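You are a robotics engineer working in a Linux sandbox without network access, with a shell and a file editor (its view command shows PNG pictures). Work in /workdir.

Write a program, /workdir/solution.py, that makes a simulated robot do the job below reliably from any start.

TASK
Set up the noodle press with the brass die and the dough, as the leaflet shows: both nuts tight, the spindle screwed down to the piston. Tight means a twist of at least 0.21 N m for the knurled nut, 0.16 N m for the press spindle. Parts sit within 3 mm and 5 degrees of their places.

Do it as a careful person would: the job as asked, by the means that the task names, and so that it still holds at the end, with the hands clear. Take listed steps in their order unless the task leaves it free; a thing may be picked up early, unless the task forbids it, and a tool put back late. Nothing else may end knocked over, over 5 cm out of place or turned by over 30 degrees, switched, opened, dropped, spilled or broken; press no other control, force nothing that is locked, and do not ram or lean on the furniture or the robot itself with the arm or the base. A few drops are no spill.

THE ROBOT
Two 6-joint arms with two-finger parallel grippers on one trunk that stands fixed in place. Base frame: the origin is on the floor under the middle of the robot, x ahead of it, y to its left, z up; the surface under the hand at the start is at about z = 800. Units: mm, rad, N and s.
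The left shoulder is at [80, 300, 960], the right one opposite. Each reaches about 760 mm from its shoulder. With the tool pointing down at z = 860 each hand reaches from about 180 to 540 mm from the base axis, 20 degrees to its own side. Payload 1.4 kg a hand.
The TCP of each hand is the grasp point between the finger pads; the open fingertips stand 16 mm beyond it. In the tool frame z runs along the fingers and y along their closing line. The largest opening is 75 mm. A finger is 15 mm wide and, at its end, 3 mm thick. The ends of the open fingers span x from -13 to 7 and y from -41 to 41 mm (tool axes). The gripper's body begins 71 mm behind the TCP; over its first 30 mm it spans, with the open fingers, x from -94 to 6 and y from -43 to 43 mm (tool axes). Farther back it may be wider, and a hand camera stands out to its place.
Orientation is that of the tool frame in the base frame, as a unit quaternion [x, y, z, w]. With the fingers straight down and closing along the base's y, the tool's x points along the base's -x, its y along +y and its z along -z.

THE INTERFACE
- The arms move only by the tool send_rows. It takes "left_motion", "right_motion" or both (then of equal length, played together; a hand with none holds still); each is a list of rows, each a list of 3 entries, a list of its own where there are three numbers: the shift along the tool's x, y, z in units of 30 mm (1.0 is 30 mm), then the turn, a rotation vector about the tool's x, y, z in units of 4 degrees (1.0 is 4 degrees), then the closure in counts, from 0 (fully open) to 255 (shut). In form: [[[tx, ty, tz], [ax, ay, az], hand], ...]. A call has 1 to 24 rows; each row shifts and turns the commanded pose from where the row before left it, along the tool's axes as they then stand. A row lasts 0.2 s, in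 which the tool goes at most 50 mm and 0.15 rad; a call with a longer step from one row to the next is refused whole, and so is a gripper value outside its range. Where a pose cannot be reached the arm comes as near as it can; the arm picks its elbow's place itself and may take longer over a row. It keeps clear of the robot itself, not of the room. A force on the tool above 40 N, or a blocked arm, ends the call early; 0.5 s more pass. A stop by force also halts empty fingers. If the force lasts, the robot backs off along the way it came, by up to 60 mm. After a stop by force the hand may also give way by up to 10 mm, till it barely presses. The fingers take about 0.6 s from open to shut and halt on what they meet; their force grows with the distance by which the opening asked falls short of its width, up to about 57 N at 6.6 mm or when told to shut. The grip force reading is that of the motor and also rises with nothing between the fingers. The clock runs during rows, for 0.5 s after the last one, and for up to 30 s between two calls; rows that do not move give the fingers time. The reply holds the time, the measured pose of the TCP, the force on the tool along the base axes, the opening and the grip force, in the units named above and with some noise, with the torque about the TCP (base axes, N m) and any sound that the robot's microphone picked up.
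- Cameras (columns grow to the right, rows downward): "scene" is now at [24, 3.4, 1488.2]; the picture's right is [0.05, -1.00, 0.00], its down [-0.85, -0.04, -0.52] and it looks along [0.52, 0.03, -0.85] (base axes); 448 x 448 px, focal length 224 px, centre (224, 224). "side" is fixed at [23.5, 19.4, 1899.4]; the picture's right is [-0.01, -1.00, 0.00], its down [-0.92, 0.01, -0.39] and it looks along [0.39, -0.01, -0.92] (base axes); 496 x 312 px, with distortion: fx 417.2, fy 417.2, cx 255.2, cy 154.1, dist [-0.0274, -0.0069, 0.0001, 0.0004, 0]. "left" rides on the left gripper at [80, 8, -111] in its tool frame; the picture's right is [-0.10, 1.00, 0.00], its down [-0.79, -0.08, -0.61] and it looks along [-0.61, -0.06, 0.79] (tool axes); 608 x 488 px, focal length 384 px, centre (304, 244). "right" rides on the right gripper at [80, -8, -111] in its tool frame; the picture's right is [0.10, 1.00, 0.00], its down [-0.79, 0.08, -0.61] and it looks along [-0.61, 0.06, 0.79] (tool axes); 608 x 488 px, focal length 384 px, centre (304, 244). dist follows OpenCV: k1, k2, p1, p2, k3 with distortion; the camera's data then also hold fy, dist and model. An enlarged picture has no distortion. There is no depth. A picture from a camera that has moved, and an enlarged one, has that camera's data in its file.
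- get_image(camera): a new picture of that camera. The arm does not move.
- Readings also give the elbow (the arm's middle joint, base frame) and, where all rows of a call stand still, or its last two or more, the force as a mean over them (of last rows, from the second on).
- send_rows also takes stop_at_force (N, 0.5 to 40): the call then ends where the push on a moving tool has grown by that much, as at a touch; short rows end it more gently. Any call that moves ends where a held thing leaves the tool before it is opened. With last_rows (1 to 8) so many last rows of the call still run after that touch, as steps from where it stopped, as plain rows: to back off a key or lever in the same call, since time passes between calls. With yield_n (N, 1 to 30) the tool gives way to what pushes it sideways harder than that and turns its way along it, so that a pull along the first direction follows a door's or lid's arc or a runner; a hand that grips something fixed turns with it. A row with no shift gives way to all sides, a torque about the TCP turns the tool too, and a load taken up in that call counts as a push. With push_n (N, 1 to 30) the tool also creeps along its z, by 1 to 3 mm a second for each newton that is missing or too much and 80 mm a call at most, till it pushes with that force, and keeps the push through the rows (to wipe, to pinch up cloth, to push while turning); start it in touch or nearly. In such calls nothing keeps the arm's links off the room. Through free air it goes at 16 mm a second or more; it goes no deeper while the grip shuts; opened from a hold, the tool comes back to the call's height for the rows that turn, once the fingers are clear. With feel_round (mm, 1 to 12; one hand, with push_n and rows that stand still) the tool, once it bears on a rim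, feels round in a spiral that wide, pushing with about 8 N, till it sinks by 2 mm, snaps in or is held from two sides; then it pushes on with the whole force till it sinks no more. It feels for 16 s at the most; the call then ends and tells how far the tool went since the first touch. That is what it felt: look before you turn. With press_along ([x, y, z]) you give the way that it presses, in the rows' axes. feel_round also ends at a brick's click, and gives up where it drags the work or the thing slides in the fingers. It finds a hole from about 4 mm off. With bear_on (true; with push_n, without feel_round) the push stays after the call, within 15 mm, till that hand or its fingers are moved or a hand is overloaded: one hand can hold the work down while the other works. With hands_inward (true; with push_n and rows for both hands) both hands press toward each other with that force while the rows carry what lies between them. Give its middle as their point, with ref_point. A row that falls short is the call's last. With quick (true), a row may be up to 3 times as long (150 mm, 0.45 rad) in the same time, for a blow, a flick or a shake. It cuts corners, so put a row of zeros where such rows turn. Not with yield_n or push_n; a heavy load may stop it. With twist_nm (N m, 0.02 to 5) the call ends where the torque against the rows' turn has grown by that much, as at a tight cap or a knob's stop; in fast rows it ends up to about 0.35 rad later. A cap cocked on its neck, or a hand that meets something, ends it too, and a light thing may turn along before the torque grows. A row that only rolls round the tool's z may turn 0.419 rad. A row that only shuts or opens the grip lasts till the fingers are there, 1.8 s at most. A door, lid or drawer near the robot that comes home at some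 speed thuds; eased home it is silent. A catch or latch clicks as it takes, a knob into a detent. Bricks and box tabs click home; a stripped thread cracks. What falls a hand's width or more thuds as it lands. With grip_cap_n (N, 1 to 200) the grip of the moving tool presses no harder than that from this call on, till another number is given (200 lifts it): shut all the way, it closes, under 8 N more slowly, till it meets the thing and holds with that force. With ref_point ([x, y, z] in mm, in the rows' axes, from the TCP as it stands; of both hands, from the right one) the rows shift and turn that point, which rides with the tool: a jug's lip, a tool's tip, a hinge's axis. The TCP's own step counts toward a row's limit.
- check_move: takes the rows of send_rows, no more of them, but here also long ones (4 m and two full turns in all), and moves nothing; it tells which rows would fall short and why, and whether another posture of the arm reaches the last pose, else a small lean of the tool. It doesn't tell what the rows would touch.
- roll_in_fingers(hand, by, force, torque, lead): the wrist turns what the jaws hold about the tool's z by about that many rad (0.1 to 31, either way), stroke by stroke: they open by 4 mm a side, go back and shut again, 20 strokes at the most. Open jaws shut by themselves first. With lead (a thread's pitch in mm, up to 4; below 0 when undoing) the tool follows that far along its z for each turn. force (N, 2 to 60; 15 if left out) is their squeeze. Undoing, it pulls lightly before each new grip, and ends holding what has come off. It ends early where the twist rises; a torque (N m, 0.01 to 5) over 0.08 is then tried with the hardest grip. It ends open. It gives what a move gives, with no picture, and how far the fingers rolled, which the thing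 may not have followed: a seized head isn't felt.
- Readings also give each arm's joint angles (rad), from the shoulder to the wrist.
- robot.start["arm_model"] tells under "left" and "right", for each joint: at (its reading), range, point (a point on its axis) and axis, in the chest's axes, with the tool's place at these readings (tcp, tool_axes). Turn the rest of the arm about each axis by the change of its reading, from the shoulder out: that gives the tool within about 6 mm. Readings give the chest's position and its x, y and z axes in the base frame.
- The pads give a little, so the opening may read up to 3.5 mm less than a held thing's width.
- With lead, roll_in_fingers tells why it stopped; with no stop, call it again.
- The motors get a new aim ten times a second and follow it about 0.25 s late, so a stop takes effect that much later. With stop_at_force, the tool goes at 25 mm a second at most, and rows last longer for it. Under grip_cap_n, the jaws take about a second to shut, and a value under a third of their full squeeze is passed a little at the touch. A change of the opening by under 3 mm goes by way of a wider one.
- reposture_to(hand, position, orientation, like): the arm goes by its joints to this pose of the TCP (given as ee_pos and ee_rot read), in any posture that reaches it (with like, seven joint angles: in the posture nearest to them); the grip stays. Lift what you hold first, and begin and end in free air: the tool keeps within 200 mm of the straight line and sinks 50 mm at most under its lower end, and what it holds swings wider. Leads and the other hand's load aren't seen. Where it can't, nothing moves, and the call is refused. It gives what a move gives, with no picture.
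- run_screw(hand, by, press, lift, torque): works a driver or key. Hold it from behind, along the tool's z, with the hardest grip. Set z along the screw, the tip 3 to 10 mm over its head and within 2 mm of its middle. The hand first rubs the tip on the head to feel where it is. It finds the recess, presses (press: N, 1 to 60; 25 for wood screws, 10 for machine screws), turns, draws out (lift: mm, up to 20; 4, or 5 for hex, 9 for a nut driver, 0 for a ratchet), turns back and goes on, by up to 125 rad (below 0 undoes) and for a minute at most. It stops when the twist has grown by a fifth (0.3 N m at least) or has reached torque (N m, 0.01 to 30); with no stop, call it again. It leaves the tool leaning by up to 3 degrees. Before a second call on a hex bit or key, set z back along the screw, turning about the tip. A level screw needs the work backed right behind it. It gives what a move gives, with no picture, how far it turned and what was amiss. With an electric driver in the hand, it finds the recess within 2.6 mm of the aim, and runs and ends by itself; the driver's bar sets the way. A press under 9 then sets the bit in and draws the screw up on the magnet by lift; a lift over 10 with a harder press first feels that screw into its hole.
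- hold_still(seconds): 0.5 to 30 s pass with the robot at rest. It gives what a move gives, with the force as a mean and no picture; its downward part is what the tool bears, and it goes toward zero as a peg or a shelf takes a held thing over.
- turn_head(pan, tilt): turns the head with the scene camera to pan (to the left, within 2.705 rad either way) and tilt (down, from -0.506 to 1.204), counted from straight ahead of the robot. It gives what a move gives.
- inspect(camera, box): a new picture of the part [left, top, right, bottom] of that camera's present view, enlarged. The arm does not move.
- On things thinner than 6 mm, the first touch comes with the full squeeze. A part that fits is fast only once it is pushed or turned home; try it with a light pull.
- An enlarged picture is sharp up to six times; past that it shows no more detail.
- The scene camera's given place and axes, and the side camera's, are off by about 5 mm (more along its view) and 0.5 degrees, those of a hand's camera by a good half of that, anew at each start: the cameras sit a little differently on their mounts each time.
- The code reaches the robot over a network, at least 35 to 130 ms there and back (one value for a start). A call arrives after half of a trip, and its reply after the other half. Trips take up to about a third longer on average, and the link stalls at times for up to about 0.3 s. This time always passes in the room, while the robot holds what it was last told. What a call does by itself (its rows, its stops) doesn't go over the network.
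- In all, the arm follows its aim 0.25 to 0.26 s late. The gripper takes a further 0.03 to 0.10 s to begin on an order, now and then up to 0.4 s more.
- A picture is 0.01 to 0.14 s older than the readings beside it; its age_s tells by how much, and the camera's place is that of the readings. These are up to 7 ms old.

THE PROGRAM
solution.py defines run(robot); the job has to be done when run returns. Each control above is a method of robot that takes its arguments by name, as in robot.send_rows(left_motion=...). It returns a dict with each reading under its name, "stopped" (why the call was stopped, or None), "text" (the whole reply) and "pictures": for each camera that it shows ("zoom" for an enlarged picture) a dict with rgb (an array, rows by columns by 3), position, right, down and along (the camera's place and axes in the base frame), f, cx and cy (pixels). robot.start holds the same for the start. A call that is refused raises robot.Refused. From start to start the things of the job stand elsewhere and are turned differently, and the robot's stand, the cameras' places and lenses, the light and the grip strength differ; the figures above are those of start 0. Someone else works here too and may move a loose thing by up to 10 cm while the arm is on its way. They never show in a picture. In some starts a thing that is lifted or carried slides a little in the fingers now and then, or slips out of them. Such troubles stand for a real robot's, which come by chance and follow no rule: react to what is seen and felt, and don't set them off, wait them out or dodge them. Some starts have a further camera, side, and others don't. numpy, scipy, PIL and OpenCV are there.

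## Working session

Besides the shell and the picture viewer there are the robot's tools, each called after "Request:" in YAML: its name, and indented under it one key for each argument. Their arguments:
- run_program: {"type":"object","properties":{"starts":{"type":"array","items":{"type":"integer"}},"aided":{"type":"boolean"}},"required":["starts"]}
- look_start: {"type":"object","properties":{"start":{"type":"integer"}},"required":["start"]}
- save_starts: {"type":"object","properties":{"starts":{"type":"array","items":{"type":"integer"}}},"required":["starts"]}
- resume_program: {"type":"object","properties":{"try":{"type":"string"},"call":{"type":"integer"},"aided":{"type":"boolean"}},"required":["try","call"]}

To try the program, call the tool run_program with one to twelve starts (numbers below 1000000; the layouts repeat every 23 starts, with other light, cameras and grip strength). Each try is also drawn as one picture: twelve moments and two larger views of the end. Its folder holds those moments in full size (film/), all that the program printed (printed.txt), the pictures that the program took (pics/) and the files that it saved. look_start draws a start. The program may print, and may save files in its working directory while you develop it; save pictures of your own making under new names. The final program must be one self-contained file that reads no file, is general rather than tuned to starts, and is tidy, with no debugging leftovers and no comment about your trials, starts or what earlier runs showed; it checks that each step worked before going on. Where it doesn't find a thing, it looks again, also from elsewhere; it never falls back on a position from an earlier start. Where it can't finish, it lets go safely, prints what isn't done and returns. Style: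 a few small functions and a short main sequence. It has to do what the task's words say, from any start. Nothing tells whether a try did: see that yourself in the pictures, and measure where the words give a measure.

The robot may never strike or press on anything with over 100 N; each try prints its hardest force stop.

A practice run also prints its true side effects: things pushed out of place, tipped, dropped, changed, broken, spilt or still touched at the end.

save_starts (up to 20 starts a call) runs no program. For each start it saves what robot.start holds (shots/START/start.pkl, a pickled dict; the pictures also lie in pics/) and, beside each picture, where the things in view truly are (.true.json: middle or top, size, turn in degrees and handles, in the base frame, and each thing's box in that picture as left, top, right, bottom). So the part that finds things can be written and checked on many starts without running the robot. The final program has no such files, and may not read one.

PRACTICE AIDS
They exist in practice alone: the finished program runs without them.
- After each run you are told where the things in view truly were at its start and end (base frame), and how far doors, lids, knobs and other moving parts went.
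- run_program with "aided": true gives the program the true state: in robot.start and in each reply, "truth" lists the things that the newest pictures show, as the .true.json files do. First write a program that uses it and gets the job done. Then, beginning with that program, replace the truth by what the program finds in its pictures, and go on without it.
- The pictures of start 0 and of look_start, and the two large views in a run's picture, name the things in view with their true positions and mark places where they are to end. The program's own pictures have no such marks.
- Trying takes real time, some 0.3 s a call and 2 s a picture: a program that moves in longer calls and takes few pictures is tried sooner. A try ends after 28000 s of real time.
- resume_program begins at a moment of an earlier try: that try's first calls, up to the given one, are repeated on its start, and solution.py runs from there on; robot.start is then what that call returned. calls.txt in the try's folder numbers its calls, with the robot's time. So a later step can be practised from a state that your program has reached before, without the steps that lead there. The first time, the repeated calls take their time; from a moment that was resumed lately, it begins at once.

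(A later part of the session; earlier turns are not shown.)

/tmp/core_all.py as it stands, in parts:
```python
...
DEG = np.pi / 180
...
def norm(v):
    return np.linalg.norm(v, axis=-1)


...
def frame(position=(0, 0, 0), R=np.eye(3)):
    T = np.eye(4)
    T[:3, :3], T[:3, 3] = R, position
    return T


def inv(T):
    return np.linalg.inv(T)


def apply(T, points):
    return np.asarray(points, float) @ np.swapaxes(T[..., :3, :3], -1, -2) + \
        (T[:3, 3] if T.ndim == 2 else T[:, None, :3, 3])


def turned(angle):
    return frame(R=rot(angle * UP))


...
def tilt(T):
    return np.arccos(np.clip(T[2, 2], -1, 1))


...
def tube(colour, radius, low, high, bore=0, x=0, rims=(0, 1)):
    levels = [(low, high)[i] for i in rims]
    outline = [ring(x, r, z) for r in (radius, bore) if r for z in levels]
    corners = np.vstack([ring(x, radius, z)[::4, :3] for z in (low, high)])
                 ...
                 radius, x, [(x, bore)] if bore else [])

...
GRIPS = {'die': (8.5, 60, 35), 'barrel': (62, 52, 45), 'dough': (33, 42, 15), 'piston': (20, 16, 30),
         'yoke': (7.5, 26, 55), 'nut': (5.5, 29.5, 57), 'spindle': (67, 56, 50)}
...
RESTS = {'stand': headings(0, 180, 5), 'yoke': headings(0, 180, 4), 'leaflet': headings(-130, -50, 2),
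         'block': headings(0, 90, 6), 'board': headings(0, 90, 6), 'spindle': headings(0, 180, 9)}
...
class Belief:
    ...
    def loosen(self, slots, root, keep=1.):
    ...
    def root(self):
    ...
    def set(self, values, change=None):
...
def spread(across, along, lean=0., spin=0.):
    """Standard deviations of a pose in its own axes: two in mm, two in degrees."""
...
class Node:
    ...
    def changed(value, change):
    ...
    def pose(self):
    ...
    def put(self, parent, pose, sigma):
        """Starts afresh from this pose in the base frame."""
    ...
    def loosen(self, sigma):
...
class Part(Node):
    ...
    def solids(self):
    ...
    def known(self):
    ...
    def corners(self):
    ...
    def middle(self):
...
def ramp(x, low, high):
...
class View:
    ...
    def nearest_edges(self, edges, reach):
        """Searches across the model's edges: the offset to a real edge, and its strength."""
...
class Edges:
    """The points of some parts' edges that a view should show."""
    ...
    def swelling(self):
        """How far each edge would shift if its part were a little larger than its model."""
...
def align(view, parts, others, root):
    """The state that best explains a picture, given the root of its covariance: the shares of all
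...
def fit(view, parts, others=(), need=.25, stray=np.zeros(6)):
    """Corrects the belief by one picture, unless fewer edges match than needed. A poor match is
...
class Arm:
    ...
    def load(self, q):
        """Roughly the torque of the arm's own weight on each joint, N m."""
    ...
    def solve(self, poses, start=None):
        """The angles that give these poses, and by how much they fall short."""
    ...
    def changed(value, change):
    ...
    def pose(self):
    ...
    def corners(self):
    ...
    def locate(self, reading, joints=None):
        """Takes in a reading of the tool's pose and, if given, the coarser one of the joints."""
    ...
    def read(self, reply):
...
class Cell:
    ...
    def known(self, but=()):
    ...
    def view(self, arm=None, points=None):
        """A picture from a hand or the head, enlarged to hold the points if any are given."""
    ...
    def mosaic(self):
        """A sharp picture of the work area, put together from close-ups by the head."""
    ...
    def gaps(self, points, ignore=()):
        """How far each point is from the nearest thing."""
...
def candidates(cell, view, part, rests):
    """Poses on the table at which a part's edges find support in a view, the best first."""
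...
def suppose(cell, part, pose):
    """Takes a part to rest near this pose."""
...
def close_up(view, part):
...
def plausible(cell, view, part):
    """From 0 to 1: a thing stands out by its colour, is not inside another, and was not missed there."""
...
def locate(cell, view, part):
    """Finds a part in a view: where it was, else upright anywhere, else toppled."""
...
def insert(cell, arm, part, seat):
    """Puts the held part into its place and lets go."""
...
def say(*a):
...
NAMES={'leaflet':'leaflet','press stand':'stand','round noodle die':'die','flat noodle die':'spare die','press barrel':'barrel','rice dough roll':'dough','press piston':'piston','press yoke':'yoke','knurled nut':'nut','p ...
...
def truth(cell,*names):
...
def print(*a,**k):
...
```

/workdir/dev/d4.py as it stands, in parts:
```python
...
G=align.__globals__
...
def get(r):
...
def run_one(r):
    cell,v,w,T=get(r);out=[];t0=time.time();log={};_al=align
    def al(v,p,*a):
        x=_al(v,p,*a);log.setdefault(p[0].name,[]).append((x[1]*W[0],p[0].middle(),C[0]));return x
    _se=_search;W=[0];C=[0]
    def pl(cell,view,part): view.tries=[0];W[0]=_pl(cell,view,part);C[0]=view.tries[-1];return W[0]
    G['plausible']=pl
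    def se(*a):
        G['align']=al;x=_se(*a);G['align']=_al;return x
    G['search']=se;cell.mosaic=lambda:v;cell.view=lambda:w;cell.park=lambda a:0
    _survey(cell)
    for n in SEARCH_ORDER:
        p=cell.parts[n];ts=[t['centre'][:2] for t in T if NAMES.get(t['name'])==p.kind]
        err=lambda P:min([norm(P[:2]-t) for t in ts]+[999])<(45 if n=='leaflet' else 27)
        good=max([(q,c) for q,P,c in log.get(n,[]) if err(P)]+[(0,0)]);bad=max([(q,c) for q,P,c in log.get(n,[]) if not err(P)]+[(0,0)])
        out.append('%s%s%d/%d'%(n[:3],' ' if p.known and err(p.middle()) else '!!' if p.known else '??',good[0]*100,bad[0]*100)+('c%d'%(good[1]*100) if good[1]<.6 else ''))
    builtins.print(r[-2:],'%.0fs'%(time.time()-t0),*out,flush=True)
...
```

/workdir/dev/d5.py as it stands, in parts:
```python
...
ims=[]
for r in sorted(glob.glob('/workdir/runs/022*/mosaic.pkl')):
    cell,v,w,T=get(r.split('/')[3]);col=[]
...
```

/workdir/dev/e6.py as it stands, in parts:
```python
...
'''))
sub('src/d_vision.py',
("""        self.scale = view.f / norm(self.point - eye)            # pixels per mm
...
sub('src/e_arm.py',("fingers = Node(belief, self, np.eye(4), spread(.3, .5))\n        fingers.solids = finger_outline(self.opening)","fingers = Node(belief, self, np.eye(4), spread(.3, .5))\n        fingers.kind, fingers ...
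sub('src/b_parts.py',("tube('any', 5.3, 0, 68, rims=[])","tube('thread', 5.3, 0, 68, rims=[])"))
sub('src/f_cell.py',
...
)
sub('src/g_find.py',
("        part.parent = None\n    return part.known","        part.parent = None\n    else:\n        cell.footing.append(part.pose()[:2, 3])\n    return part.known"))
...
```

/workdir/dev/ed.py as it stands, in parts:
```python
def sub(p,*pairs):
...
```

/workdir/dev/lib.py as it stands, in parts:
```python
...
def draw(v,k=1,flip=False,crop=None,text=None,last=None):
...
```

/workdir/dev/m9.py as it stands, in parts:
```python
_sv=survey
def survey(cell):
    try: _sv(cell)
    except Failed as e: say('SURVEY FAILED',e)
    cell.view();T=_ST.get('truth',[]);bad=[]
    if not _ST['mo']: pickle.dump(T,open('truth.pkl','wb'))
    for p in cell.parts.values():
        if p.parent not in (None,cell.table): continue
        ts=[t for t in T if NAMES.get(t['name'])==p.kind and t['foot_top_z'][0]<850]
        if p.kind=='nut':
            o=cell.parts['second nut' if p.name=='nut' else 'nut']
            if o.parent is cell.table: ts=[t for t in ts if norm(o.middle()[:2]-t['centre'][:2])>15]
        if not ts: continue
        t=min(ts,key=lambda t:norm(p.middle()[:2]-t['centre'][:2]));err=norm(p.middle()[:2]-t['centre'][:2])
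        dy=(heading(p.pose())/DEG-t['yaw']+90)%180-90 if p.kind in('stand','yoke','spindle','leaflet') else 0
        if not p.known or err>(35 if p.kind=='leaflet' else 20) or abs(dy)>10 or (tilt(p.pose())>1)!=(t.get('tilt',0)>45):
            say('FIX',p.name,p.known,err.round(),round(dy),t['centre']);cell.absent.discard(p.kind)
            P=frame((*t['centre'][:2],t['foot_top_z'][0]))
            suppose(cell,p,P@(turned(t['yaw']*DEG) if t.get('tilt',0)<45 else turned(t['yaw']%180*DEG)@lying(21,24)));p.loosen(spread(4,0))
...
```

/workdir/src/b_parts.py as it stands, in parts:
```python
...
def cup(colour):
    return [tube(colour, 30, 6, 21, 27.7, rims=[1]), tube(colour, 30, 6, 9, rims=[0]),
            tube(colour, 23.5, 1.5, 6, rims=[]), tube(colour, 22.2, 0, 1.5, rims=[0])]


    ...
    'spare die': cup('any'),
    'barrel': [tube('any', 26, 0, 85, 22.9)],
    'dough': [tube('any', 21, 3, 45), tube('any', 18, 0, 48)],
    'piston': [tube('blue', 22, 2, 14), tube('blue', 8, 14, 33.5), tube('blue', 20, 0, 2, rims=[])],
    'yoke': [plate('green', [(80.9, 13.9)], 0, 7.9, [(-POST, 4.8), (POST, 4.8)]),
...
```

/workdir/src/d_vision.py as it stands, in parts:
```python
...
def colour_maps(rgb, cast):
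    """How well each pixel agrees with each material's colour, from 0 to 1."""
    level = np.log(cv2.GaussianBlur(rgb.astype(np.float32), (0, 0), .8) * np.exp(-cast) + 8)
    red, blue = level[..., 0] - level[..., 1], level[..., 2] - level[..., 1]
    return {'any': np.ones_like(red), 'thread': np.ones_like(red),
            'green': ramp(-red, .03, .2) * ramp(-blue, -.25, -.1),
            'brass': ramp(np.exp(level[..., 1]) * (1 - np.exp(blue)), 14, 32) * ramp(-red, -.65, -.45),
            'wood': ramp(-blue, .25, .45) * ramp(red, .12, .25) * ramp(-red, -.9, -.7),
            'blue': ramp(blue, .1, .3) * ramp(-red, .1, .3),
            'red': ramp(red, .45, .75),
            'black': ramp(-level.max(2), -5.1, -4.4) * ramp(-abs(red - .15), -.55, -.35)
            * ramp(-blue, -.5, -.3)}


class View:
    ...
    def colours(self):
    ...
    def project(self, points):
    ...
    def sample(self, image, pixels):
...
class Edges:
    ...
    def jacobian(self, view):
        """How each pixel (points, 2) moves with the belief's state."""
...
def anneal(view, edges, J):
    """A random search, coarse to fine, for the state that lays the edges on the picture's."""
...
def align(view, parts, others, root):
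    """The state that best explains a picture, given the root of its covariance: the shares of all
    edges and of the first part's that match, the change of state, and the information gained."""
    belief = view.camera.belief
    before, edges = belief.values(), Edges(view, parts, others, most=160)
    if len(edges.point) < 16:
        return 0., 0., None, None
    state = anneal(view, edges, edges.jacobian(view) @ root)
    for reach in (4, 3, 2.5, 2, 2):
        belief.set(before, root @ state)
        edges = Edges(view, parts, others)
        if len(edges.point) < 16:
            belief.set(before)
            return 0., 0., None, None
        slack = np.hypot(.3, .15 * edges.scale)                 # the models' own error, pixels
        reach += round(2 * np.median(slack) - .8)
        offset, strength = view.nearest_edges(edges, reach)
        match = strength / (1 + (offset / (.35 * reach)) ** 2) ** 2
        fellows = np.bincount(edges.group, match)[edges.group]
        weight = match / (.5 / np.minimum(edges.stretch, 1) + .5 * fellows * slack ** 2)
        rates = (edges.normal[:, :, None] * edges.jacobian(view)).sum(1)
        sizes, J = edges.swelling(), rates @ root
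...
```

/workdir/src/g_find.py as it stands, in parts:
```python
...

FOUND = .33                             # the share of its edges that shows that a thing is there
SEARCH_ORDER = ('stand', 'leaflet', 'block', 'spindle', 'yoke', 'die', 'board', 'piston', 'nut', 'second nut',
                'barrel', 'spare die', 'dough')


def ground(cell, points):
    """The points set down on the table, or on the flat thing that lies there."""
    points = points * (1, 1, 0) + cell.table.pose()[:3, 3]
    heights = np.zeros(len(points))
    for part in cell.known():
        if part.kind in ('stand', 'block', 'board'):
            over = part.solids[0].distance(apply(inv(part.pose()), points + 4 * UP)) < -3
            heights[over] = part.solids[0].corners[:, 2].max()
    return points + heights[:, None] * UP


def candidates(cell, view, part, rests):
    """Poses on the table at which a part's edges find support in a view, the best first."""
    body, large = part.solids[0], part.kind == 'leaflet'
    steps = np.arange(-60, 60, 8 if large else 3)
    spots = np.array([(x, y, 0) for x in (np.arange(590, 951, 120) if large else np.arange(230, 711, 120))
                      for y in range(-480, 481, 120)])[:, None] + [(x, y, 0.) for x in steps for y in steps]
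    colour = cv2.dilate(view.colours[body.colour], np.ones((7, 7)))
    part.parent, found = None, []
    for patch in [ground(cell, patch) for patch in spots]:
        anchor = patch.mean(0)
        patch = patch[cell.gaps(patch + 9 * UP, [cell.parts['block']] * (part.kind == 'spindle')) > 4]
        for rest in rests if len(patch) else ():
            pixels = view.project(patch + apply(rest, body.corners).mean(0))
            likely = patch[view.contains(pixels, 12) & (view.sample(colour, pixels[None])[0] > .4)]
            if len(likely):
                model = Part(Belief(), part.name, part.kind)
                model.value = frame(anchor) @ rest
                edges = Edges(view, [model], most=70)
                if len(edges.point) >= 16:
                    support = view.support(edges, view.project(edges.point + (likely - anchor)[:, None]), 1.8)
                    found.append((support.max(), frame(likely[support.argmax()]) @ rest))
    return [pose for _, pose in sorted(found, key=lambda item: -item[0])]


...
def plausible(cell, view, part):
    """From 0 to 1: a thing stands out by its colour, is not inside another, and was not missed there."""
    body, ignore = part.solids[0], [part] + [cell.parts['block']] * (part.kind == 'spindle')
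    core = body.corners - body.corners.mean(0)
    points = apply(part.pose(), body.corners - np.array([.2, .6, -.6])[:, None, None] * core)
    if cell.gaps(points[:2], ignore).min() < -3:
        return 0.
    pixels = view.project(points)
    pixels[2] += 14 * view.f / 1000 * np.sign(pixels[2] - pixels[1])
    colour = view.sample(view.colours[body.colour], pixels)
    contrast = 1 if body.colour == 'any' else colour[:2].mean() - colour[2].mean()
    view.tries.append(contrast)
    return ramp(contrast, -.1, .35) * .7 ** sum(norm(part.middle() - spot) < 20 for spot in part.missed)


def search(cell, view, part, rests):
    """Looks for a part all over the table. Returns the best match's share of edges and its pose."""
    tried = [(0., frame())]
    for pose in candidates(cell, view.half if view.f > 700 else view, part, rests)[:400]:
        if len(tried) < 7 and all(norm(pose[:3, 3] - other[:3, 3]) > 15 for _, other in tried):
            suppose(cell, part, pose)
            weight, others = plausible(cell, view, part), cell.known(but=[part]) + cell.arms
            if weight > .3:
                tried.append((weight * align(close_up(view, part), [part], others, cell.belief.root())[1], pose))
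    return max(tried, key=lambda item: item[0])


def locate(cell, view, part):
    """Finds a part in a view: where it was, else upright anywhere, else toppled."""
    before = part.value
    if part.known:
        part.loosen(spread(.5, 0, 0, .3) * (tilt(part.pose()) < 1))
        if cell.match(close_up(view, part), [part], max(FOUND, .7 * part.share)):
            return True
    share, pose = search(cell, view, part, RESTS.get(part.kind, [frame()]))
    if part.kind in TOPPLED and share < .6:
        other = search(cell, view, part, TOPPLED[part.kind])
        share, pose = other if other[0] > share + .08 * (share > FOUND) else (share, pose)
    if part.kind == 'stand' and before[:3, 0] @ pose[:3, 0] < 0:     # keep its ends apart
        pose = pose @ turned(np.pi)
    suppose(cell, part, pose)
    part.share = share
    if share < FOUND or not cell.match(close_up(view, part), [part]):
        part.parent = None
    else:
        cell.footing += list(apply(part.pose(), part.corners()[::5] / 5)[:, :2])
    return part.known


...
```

View /workdir/v/a.png

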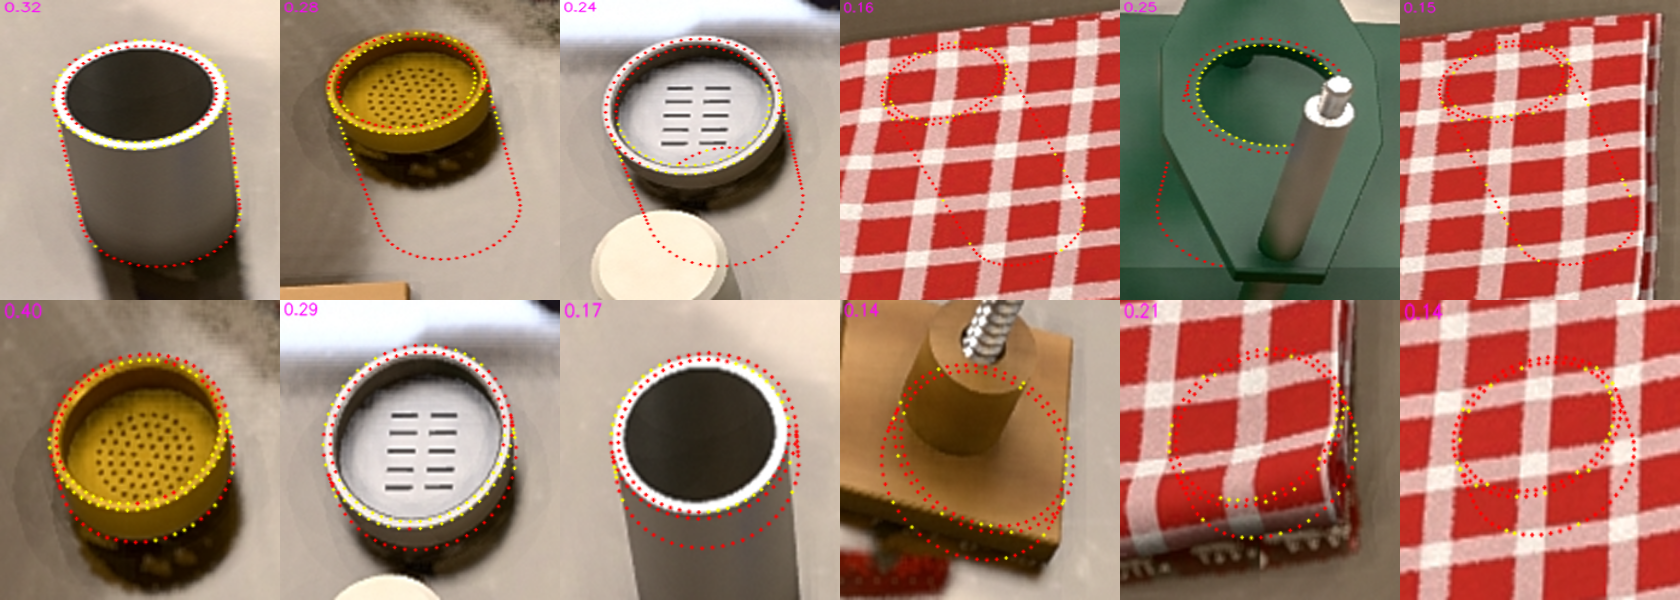

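```bash
cd /workdir; python3 - <<'E'
import pickle,glob
for f in sorted(glob.glob('runs/022*/truth.pkl')):
    T=pickle.load(open(f,'rb'))
    print(f[14:16],[(t['name'][-6:],t.get('size')) for t in T if any(w in t['name'] for w in('barrel','round noodle','stand','piston','spindle','dough r'))])
print(T[0])
E
ls shots | head -30
```

```text
23 [(' stand', [180.0, 130.0, 190.0]), ('le die', [60.0, 60.0, 21.0]), ('barrel', [52.0, 52.0, 85.0]), ('h roll', [42.0, 42.0, 48.0]), ('piston', [44.0, 44.0, 34.0]), ('pindle', [56.0, 16.0, 84.0]), (' block', [80.0, 80.0, 45.0])]
25 [(' stand', [180.0, 130.0, 190.0]), ('le die', [60.0, 60.0, 21.0]), ('barrel', [52.0, 52.0, 85.0]), ('h roll', [42.0, 42.0, 48.0]), ('piston', [44.0, 44.0, 34.0]), ('pindle', [56.0, 16.0, 84.0]), (' block', [80.0, 80.0, 45.0])]
27 [(' stand', [180.0, 130.0, 190.0]), ('le die', [60.0, 60.0, 21.0]), ('barrel', [52.0, 52.0, 85.0]), ('h roll', [42.0, 42.0, 48.0]), ('piston', [44.0, 44.0, 34.0]), ('pindle', [56.0, 16.0, 84.0])]
28 [(' stand', [180.0, 130.0, 190.0]), ('le die', [60.0, 60.0, 21.0]), ('barrel', [52.0, 52.0, 85.0]), ('h roll', [42.0, 42.0, 48.0]), ('piston', [44.0, 44.0, 34.0]), ('pindle', [56.0, 16.0, 84.0]), (' block', [80.0, 80.0, 45.0])]
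30 [(' stand', [180.0, 130.0, 190.0]), ('le die', [60.0, 60.0, 21.0]), ('barrel', [52.0, 52.0, 85.0]), ('h roll', [42.0, 42.0, 48.0]), ('piston', [44.0, 44.0, 34.0]), ('pindle', [56.0, 16.0, 84.0])]
32 [(' stand', [180.0, 130.0, 190.0]), ('le die', [60.0, 60.0, 21.0]), ('barrel', [52.0, 52.0, 85.0]), ('h roll', [42.0, 42.0, 48.0]), ('piston', [44.0, 44.0, 34.0]), ('pindle', [56.0, 16.0, 84.0]), (' block', [80.0, 80.0, 45.0])]
33 [(' stand', [180.0, 130.0, 190.0]), ('le die', [60.0, 60.0, 21.0]), ('barrel', [52.0, 52.0, 85.0]), ('h roll', [42.0, 42.0, 48.0]), ('piston', [44.0, 44.0, 34.0]), ('pindle', [56.0, 16.0, 84.0]), (' block', [80.0, 80.0, 45.0])]
34 [(' stand', [180.0, 130.0, 190.0]), ('le die', [60.0, 60.0, 21.0]), ('barrel', [52.0, 52.0, 85.0]), ('h roll', [42.0, 42.0, 48.0]), ('piston', [44.0, 44.0, 34.0]), ('pindle', [56.0, 16.0, 84.0]), (' block', [80.0, 80.0, 45.0])]
36 [(' stand', [180.0, 130.0, 190.0]), ('le die', [60.0, 60.0, 21.0]), ('barrel', [52.0, 52.0, 85.0]), ('h roll', [42.0, 42.0, 48.0]), ('piston', [44.0, 44.0, 34.0]), ('pindle', [56.0, 16.0, 84.0]), (' block', [80.0, 80.0, 45.0])]
{'name': 'press stand', 'centre': [401.0, -53.0, 895.0], 'size': [180.0, 130.0, 190.0], 'yaw': 92.0, 'tilt': 0, 'foot_top_z': [800.0, 990.0]}
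0
1
10
11
12
13
14
15
16
17
18
19
2
3
4
5
6
7
8
9
```

```bash
cd /workdir/dev; cat > d8.py <<'E'
from d4 import *
for r in sorted(glob.glob('/workdir/runs/022*/mosaic.pkl')):
    cell,v,w,T=get(r.split('/')[3]);h0=cell.head.value.copy();P=[]
    for t in T:
        n=NAMES.get(t['name'])
        if not n or n in('leaflet',): continue
        if n=='nut' and cell.parts[n].known: n='second nut'
        p=cell.parts[n];p.put(cell.table,frame((*t['centre'][:2],t['foot_top_z'][0]))@turned(t['yaw']*DEG),spread(.4,0,2*(n=='spindle'),.5));P.append(p)
    for k in range(2): fit(v,P,[],need=0);cell.head.loosen(spread(2,4,.2,.2))
    d=inv(h0)@cell.head.value;out=[]
    for p in P:
        if p.name in('barrel','spare die','die','dough','stand','yoke','piston','nut'):
            e=Edges(v,[p],cell.known(but=[p]));o,s=v.nearest_edges(e,3);m=s/(1+(o/.7)**2)**2;wt=s/(1+(o/2)**2)**2
            A=np.c_[e.normal,e.swelling()/.4];x=np.linalg.lstsq(A*wt[:,None],o*wt,rcond=None)[0]
            out.append('%s %.2f %+.2f'%(p.name[:3],m.mean(),x[2]))
    builtins.print(r[23:25],round(v.f),d[:3,3].round(1),*out)
E
python3 d8.py
```

```text
23 1014 [ 5.  -3.8 -0.5] sta 0.67 -0.11 die 0.46 -0.36 bar 0.66 -0.28 dou 0.75 +0.06 pis 0.61 -0.15 yok 0.66 -0.08 nut 0.78 +0.03 spa 0.57 -0.27
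25 979 [-1.4 -0.2  5.1] sta 0.62 -0.02 die 0.48 -0.26 bar 0.51 -0.30 dou 0.60 -0.02 pis 0.55 -0.21 yok 0.65 -0.05 nut 0.66 -0.04 spa 0.58 -0.22
27 960 [ 1.7 -0.3  0.3] sta 0.67 +0.01 die 0.41 -0.33 bar 0.57 -0.27 dou 0.74 +0.09 pis 0.60 -0.15 yok 0.61 -0.07 nut 0.53 -0.08 spa 0.61 -0.23
28 942 [-4.8 -2.1 -2.4] sta 0.59 -0.03 die 0.34 -0.45 bar 0.59 -0.26 dou 0.73 +0.09 pis 0.55 -0.18 yok 0.57 -0.02 nut 0.46 -0.19 spa 0.60 -0.19
30 1042 [ 2.5  4.2 -5.5] sta 0.72 -0.07 die 0.61 -0.25 bar 0.55 -0.29 dou 0.81 +0.06 pis 0.64 -0.12 yok 0.67 -0.06 nut 0.64 -0.03 spa 0.54 -0.25
32 1062 [  4.9   0.5 -11.9] sta 0.64 -0.05 die 0.53 -0.23 bar 0.59 -0.23 dou 0.74 -0.03 pis 0.56 -0.15 yok 0.61 -0.07 nut 0.62 -0.10 spa 0.58 -0.24
33 917 [-2.6  4.2 -2.3] sta 0.72 +0.04 die 0.48 -0.40 bar 0.68 -0.29 dou 0.76 -0.05 pis 0.63 -0.16 yok 0.67 -0.07 nut 0.82 +0.08 spa 0.56 -0.28
34 1155 [-0.9 -2.1  0.2] sta 0.70 +0.00 die 0.40 -0.31 bar 0.62 -0.24 dou 0.68 -0.09 pis 0.57 -0.15 yok 0.72 -0.04 nut 0.75 +0.03 spa 0.55 -0.23
36 861 [4.1 4.6 7.6] sta 0.60 +0.05 die 0.59 -0.25 bar 0.48 -0.29 dou 0.65 +0.08 pis 0.61 -0.13 yok 0.51 -0.03 nut 0.58 -0.11 spa 0.57 -0.26
```

```bash
cd /workdir; cat dev/ed.py; python3 - <<'E'
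import sys;sys.path.insert(0,'dev')
from ed import sub
sub('src/b_parts.py',
("""    return [tube(colour, 30, 6, 21, 27.7, rims=[1]), tube(colour, 30, 6, 9, rims=[0]),""","""    return [tube(colour, 29.75, 6, 21, 27.5, rims=[1]), tube(colour, 29.75, 6, 9, rims=[0]),"""),
("tube('any', 26, 0, 85, 22.9)","tube('any', 25.75, 0, 85, 22.65)"),
("tube('blue', 22, 2, 14)","tube('blue', 21.8, 2, 14)"))
sub('src/d_vision.py',
(("    state = anneal(view, edges, edges.jacobian(view) @ root)","    belief.set(before)\n    view.tries"),
'''    state, growth = anneal(view, edges, edges.jacobian(view) @ root), np.zeros(len(parts))
    for reach in (4, 3, 2.5, 2, 2):
        belief.set(before, root @ state)
        edges = Edges(view, parts, others)
        if len(edges.point) < 16:
            belief.set(before)
            return 0., 0., None, None
        slack, sizes = np.hypot(.3, .15 * edges.scale), edges.swelling()      # the models' own error
        edges.pixel += edges.normal * (sizes @ growth)[:, None]
        reach += round(2 * np.median(slack) - .8)
        offset, strength = view.nearest_edges(edges, reach)
        match = strength / (1 + (offset / (.35 * reach)) ** 2) ** 2
        fellows = np.bincount(edges.group, match)[edges.group]
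        weight = match / (.5 / np.minimum(edges.stretch, 1) + .5 * fellows * slack ** 2)
        rates = (edges.normal[:, :, None] * edges.jacobian(view)).sum(1)
        J, offset = rates @ root, offset + sizes @ growth + rates @ root @ state
        grow = np.linalg.solve(weight * sizes.T @ sizes + np.eye(len(parts)), weight * sizes.T)
        weighted = weight * rates.T - (weight * rates.T) @ sizes @ grow
        state = np.linalg.solve(root.T @ weighted @ J + np.eye(len(state)), root.T @ weighted @ offset)
        growth = grow @ (offset - J @ state)
'''))
sub('src/g_find.py',
("FOUND = .33 ","FOUND = .3  "),
(("    body, ignore = part.solids[0]","    colour = view.sample(view.colours[body.colour], pixels)"),
'''    body, block = part.solids[0], cell.parts['block']
    if part.kind == 'spindle' and tilt(part.pose()) < 1 and block.known:     # it cannot stand by itself
        return float(norm((part.pose() - block.pose())[:2, 3]) < 12)
    core = body.corners - body.corners.mean(0)
    points = apply(part.pose(), body.corners - np.array([1, .6, .2, -.6])[:, None, None] * core)
    if cell.gaps(points[:3], [part]).min() < -3:
        return 0.
    pixels = view.project(points[1:])
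    pixels[2] += 14 * view.f / 1000 * np.sign(pixels[2] - pixels[1])
'''),
("share, pose = other if other[0] > share + .08 * (share > FOUND) else (share, pose)","share, pose = other if other[0] > share * (1.4 if share > FOUND else 1) else (share, pose)"))
E
sed -n '/^def plausible/,/^def search/p' src/g_find.py; sed -n '/^def align/,/^def fit/p' src/d_vision.py | tail -12
```

```text
def sub(p,*pairs):
    p='/workdir/'+p;s=open(p).read()
    for a,b in pairs:
        if isinstance(a,tuple):
            i=s.index(a[0]);j=s.index(a[1],i) if a[1] else len(s);s=s[:i]+b+s[j:]
        else:
            assert a in s,(p,a);s=s.replace(a,b)
    open(p,'w').write(s)
def plausible(cell, view, part):
    """From 0 to 1: a thing stands out by its colour, is not inside another, and was not missed there."""
    body, block = part.solids[0], cell.parts['block']
    if part.kind == 'spindle' and tilt(part.pose()) < 1 and block.known:     # it cannot stand by itself
        return float(norm((part.pose() - block.pose())[:2, 3]) < 12)
    core = body.corners - body.corners.mean(0)
    points = apply(part.pose(), body.corners - np.array([1, .6, .2, -.6])[:, None, None] * core)
    if cell.gaps(points[:3], [part]).min() < -3:
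        return 0.
    pixels = view.project(points[1:])
    pixels[2] += 14 * view.f / 1000 * np.sign(pixels[2] - pixels[1])
    colour = view.sample(view.colours[body.colour], pixels)
    contrast = 1 if body.colour == 'any' else colour[:2].mean() - colour[2].mean()
    view.tries.append(contrast)
    return ramp(contrast, -.1, .35) * .7 ** sum(norm(part.middle() - spot) < 20 for spot in part.missed)


def search(cell, view, part, rests):
        J, offset = rates @ root, offset + sizes @ growth + rates @ root @ state
        grow = np.linalg.solve(weight * sizes.T @ sizes + np.eye(len(parts)), weight * sizes.T)
        weighted = weight * rates.T - (weight * rates.T) @ sizes @ grow
        state = np.linalg.solve(root.T @ weighted @ J + np.eye(len(state)), root.T @ weighted @ offset)
        growth = grow @ (offset - J @ state)
    belief.set(before)
    view.tries.append((edges, match, state))
    own = match[edges.owner == 0]
    return match.mean(), own.sum() / max(len(own), 16), root @ state, weighted @ rates


def fit(view, parts, others=(), need=.25, stray=np.zeros(6)):
```

```bash
cd /workdir; python3 - <<'E'
import sys;sys.path.insert(0,'dev')
from ed import sub
sub('src/g_find.py',
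(("    body, block = part.solids[0]","    core = body"),
'''    body, block = part.solids[0], cell.parts['block']
    weight = .7 ** sum(norm(part.middle() - spot) < 20 for spot in part.missed)
    if part.kind == 'spindle' and tilt(part.pose()) < 1:                    # it stands only in its block
        if block.known and norm((part.pose() - block.pose())[:2, 3]) < 12:
            return 1.
        weight *= .65
'''),
("    return ramp(contrast, -.1, .35) * .7 ** sum(norm(part.middle() - spot) < 20 for spot in part.missed)","    return weight * ramp(contrast, -.1, .35)"))
E
cd dev; sed -i "s/+(\[(0,0)\])XX//; s/    for n in SEARCH_ORDER:\n        p=cell/&/" d4.py; python3 - <<'E'
s=open('d4.py').read()
s=s.replace("        err=lambda P","        if not ts: continue\n        err=lambda P")
open('d4.py','w').write(s)
E
(timeout 570 python3 d4.py 022_start32 022_start27 022_start23 022_start25 > /tmp/d4a.txt 2>&1 &) ; timeout 570 python3 d4.py 022_start30 022_start34 022_start28 022_start36 > /tmp/d4b.txt 2>&1; sleep 5; cat /tmp/d4a.txt /tmp/d4b.txt
```

```text
32 116s sta 62/13 blo 53/17 spi 65/27c0 yok 62/14 die 58/11 boa 39/31c36 pis 67/0 nut 71/23 sec 65/23 bar 75/22 spa 63/60 dou 75/26
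27 94s sta 67/19 spi 72/20c0 yok 61/10 die 56/16 boa 44/32c44 pis 65/0 nut 77/36 sec 55/36 bar 68/29 spa 61/53 dou 74/28
23 112s sta 68/13 blo 61/27 spi 70/25c0 yok 68/14 die 70/21 boa 58/37c44 pis 71/0 nut 79/35 sec 79/35 bar 92/32 spa 70/59 dou 77/32
25 97s sta 62/18 blo 43/19 spi 64/23c0 yok 65/19 die 51/21 boa??0/26c0 pis 64/3 nut 70/27 sec 67/27 bar 79/20 spa 61/23 dou 60/29
30 120s sta 72/9 spi 54/46c0 yok 68/8 die 65/21 boa!!41/43c40 pis 70/0 nut 66/18 sec 66/24 bar 83/27 spa!!27/45 dou 81/25
34 102s sta 71/66 blo 53/17 spi 62/26c0 yok 73/10 die 83/13 boa!!35/41 pis 68/0 nut 75/21 sec 45/21 bar 87/26 spa 69/36 dou 75/26
28 112s sta 59/21 blo 49/14 spi 64/26c0 yok 56/27 die 49/12 boa 56/34c35 pis 66/0 nut 55/22 sec 53/23 bar 73/27 spa!!53/65 dou 71/30
36 88s sta 60/13 blo 52/20c58 spi 61/28c0 yok 51/15 die 57/29 boa 34/27c33 pis 65/0 nut 63/30 sec 63/27 bar 63/31 spa!!62/75 dou 66/27
```

```bash
cd /workdir/dev; cat > d9.py <<'E'
from d4 import *
ims=[]
for r in sys.argv[2:]:
    cell,v,w,T=get('022_start'+r);G['search']=G['_search']
    locate(cell,v,cell.parts['stand']);d=cell.parts['stand'].pose()[:3,3]-(*T[0]['centre'][:2],800)
    for t in T:
        n=NAMES.get(t['name'])
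        if not n or n in('leaflet','stand') or n in sys.argv[1].split(','): continue
        if n=='nut' and cell.parts[n].known: n='second nut'
        p=cell.parts[n];suppose(cell,p,frame(d+(*t['centre'][:2],t['foot_top_z'][0]))@turned(t['yaw']*DEG));cell.match(close_up(v,p),[p])
    for n in sys.argv[1].split(','):
        p=cell.parts[n];tried=[];R=[]
        for pose in candidates(cell,v.half,p,RESTS.get(p.kind,[frame()]))[:400]:
            if len(tried)<6 and all(norm(pose[:3,3]-o[:3,3])>15 for o in tried):
                suppose(cell,p,pose);k=close_up(v,p);wgt=plausible(cell,v,p)
                if wgt<.3: continue
                tried.append(pose);q=align(k,[p],cell.known(but=[p])+cell.arms,cell.belief.root())
                if k.tries: k.last=k.tries[-1];R.append((q[1]*wgt,cv2.resize(draw(k,2,text='%s %.2f %.2f n%d'%(r,q[1],wgt,len(k.last[1]))),(200,200))))
        R=sorted(R,key=lambda x:-x[0])+[(0,np.zeros((200,200,3),np.uint8))]*3
        ims+=[x[1] for x in R[:2]];p.parent=None
n=len(sys.argv[1].split(','))*4
cv2.imwrite('/workdir/v/a.png',np.vstack([np.hstack(ims[i:i+n]) for i in range(0,len(ims)-n+1,n)]))
E
python3 d9.py 'board,spare die' 30 34 28 36 25 23
```

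```text
(no output)
```

View /workdir/v/a.png

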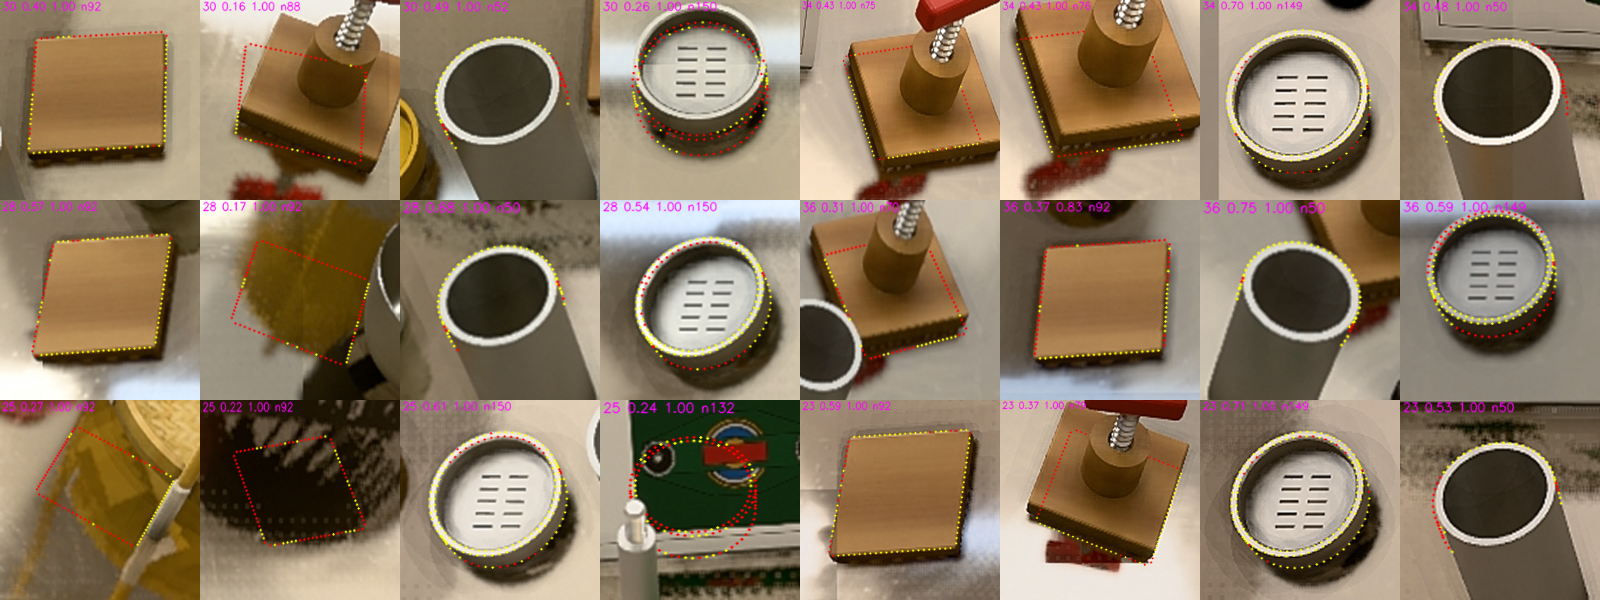

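```bash
cd /workdir; python3 - <<'E'
import pickle,glob,numpy as np,sys
sys.path.insert(0,'dev')
from d4 import *
for r in sorted(glob.glob('/workdir/runs/022*/mosaic.pkl')):
    cell,v,w,T=get(r.split('/')[3]);t=[t for t in T if 'board' in t['name']][0]
    c=v.project(np.array(t['centre'],float)).round().astype(int);k=v.rgb[c[1]-15:c[1]+15,c[0]-15:c[0]+15].reshape(-1,3)
    l=np.log(np.median(k,0)*np.exp(-cell.head.cast)+8)
    builtins.print(r[23:25],t['centre'],t['size'],np.median(k,0),(l-l[1]).round(2),v.colours['wood'][c[1]-15:c[1]+15,c[0]-15:c[0]+15].mean().round(2),cell.head.cast)
E
```

```text
23 [410.0, 310.0, 804.0] [70.0, 70.0, 8.0] [148. 104.  61.] [ 0.24  0.   -0.38] 0.6 [ 0.1   0.   -0.12]
25 [410.0, 310.0, 804.0] [70.0, 70.0, 8.0] [190. 141.  92.] [ 0.21  0.   -0.29] 0.12 [ 0.07  0.   -0.12]
27 [445.0, 197.0, 804.0] [70.0, 70.0, 8.0] [119.  83.  41.] [ 0.29  0.   -0.53] 0.95 [ 0.05  0.   -0.1 ]
28 [460.0, 360.0, 804.0] [70.0, 70.0, 8.0] [160. 119.  72.] [ 0.23  0.   -0.35] 0.44 [ 0.05  0.   -0.13]
30 [510.0, 160.0, 804.0] [70.0, 70.0, 8.0] [147. 107.  62.] [ 0.24  0.   -0.36] 0.5 [ 0.07  0.   -0.16]
32 [460.0, 210.0, 804.0] [70.0, 70.0, 8.0] [190. 137.  86.] [ 0.23  0.   -0.35] 0.42 [ 0.08  0.   -0.09]
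33 [510.0, 310.0, 804.0] [70.0, 70.0, 8.0] [165. 121.  72.] [ 0.23  0.   -0.36] 0.48 [ 0.06  0.   -0.13]
34 [410.0, 210.0, 804.0] [70.0, 70.0, 8.0] [167. 115.  63.] [ 0.26  0.   -0.42] 0.88 [ 0.1   0.   -0.14]
36 [460.0, 210.0, 804.0] [70.0, 70.0, 8.0] [149. 108.  66.] [ 0.24  0.   -0.34] 0.41 [ 0.07  0.   -0.12]
```

```bash
cd /workdir; python3 - <<'E'
import sys;sys.path.insert(0,'dev')
from ed import sub
sub('src/d_vision.py',
("ramp(-blue, .25, .45) * ramp(red, .12, .25)","ramp(-blue, .17, .3) * ramp(red, .1, .19)"))
sub('src/g_find.py',
("    for patch in [ground(cell, patch) for patch in spots]:","    for patch in [ground(cell, patch, part) for patch in spots]:"),
('''def ground(cell, points):
    """The points set down on the table, or on the flat thing that lies there."""''','''def ground(cell, points, thing):
    """The points set down on the table, or on the flat thing that a thing would stand on there."""'''),
("        if part.kind in ('stand', 'block', 'board'):","        if part.kind in ('stand', 'block', 'board') and thing.kind in GRIPS:"),
('''    """From 0 to 1: a thing stands out by its colour, is not inside another, and was not missed there."""''',
'''    """From 0 to 1: a thing stands out by its colour, is neither inside nor wholly behind another,
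    and was not missed there."""'''),
("    return weight * ramp(contrast, -.1, .35)",'''    shown, whole = (len(Edges(view, [part], others).point) for others in (cell.known(but=[part]), []))
    return weight * ramp(contrast, -.1, .35) * ramp(shown / (whole + 1), .1, .7)'''),
("""            if weight > .3:
""","""            if weight > .3:
                part.loosen(spread(3, 0) * (tilt(pose) < 1))
"""),
("""                tried.append((weight * align(close_up(view, part), [part], others, cell.belief.root())[1], pose))
""","""                _, share, change, _ = align(close_up(view, part), [part], others, cell.belief.root())
                if share:
                    tried.append((weight * share, part.changed(pose, change[part.slots])))
"""))
E
cd dev; (timeout 570 python3 d4.py 022_start32 022_start27 022_start23 022_start25 > /tmp/d4a.txt 2>&1 &) ; timeout 570 python3 d4.py 022_start30 022_start34 022_start28 022_start36 > /tmp/d4b.txt 2>&1; sleep 5; cat /tmp/d4a.txt /tmp/d4b.txt
```

```text
32 129s sta 62/13 blo 67/22 spi 65/24c0 yok 62/15 die 58/10 boa 46/22 pis 69/0 nut 70/21 sec 69/22 bar 75/27 spa 62/30 dou 75/26
27 109s sta 67/19 spi 72/18c0 yok 61/9 die 56/15 boa 59/26 pis 65/0 nut 77/36 sec 55/36 bar 67/28 spa 61/22 dou 73/26
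23 113s sta 68/13 blo 69/18 spi 71/23c0 yok 68/8 die 69/19 boa 81/26 pis 71/0 nut 79/35 sec 79/37 bar 92/31 spa 70/28 dou 77/28
25 112s sta 62/18 blo 51/20 spi 68/19c0 yok 65/19 die 50/16 boa 66/32 pis 65/9 nut 70/26 sec 67/26 bar 78/21 spa 61/24 dou 60/28
30 131s sta 72/9 spi 54/49c0 yok 67/7 die 65/19 boa 71/12 pis 70/7 nut 66/19 sec 66/19 bar 83/29 spa 58/23 dou 80/26
34 118s sta 71/29 blo 63/70 spi 62/24c0 yok 72/11 die 83/10 boa 41/18 pis 69/0 nut 74/20 sec 45/21 bar 87/27 spa 70/21 dou 75/27
28 106s sta 60/21 blo 57/20 spi 64/27c0 yok 57/12 die 49/16 boa 79/25 pis 66/0 nut 55/23 sec 53/23 bar 73/28 spa 53/38 dou 71/28
36 105s sta 60/13 blo 64/29 spi 60/22c0 yok 51/15 die 58/30 boa 55/21 pis 65/0 nut 63/28 sec 63/31 bar 63/31 spa 63/39 dou 66/24
```

```bash
cd /workdir; ls -l --time-style=full-iso runs/021*/log.txt runs/022*/log.txt | cut -c30-; python3 build.py dev/m9.py; timeout 550 python3 dev/sim.py 11 10 >/dev/null 2>&1; grep -E "PRINT|Trace|Error|DONE|PLAN" /tmp/simrun/log.txt | cut -c1-150 | head -30
```

```text
4 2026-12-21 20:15:22.803407581 +0000 runs/021_start12/log.txt
1 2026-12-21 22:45:54.891718866 +0000 runs/022_start23/log.txt
1 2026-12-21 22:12:37.983650044 +0000 runs/022_start25/log.txt
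0 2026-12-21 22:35:13.395696757 +0000 runs/022_start27/log.txt
6 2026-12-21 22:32:37.623691389 +0000 runs/022_start28/log.txt
5 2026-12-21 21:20:54.087543070 +0000 runs/022_start30/log.txt
0 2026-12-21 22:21:57.135669315 +0000 runs/022_start32/log.txt
9 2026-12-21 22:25:14.535676118 +0000 runs/022_start33/log.txt
4 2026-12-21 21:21:21.383544011 +0000 runs/022_start34/log.txt
9 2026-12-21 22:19:18.307663841 +0000 runs/022_start36/log.txt
   11 #20 PLAN die 0.40 right 28 
   40 #50 DONE die [ 0.  0. 79.] tilt 0.0
   40 #61 PLAN barrel 0.95 left 35 
   69 #91 DONE barrel [ 0.  0. 88.] tilt 0.0
   69 #102 PLAN dough 0.90 right 52 
   93 #126 DONE dough [ 0.  0. 88.] tilt 0.0
   95 #138 PLAN piston 0.97 right 28 
  118 #166 DONE piston [  0.   0. 136.] tilt 0.0
  118 #177 PLAN yoke 0.83 right 28 
  148 #206 DONE yoke [  0.    0.  174.3] tilt 0.0
  148 #217 PLAN nut 0.91 left 28 
  192 #265 DONE nut [ -0.    0.  178.9] tilt 0.0
  197 #277 PLAN second nut 0.88 right 28 
  245 #326 DONE second nut [  0.    0.  178.9] tilt 0.0
  248 #338 PLAN spindle 0.81 right 35 
  376 #464 DONE spindle [  0.    0.  168.4] tilt 0.0
```

```bash
cd /workdir; python3 - <<'E'
s=open('dev/m9.py').read()
i=s.index("            say('FIX'");j=s.index("def dev")
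open('dev/m10.py','w').write(s[:i]+"            say('WRONG',p.name,p.known,err.round(),round(dy),t['centre'],t.get('tilt'))\n"+s[j:])
t=open('dev/m10.py').read().replace("""    try: _sv(cell)
    except Failed as e: say('SURVEY FAILED',e)
""","    _sv(cell)\n");open('dev/m10.py','w').write(t)
E
python3 build.py dev/m10.py
```

```text
(no output)
```

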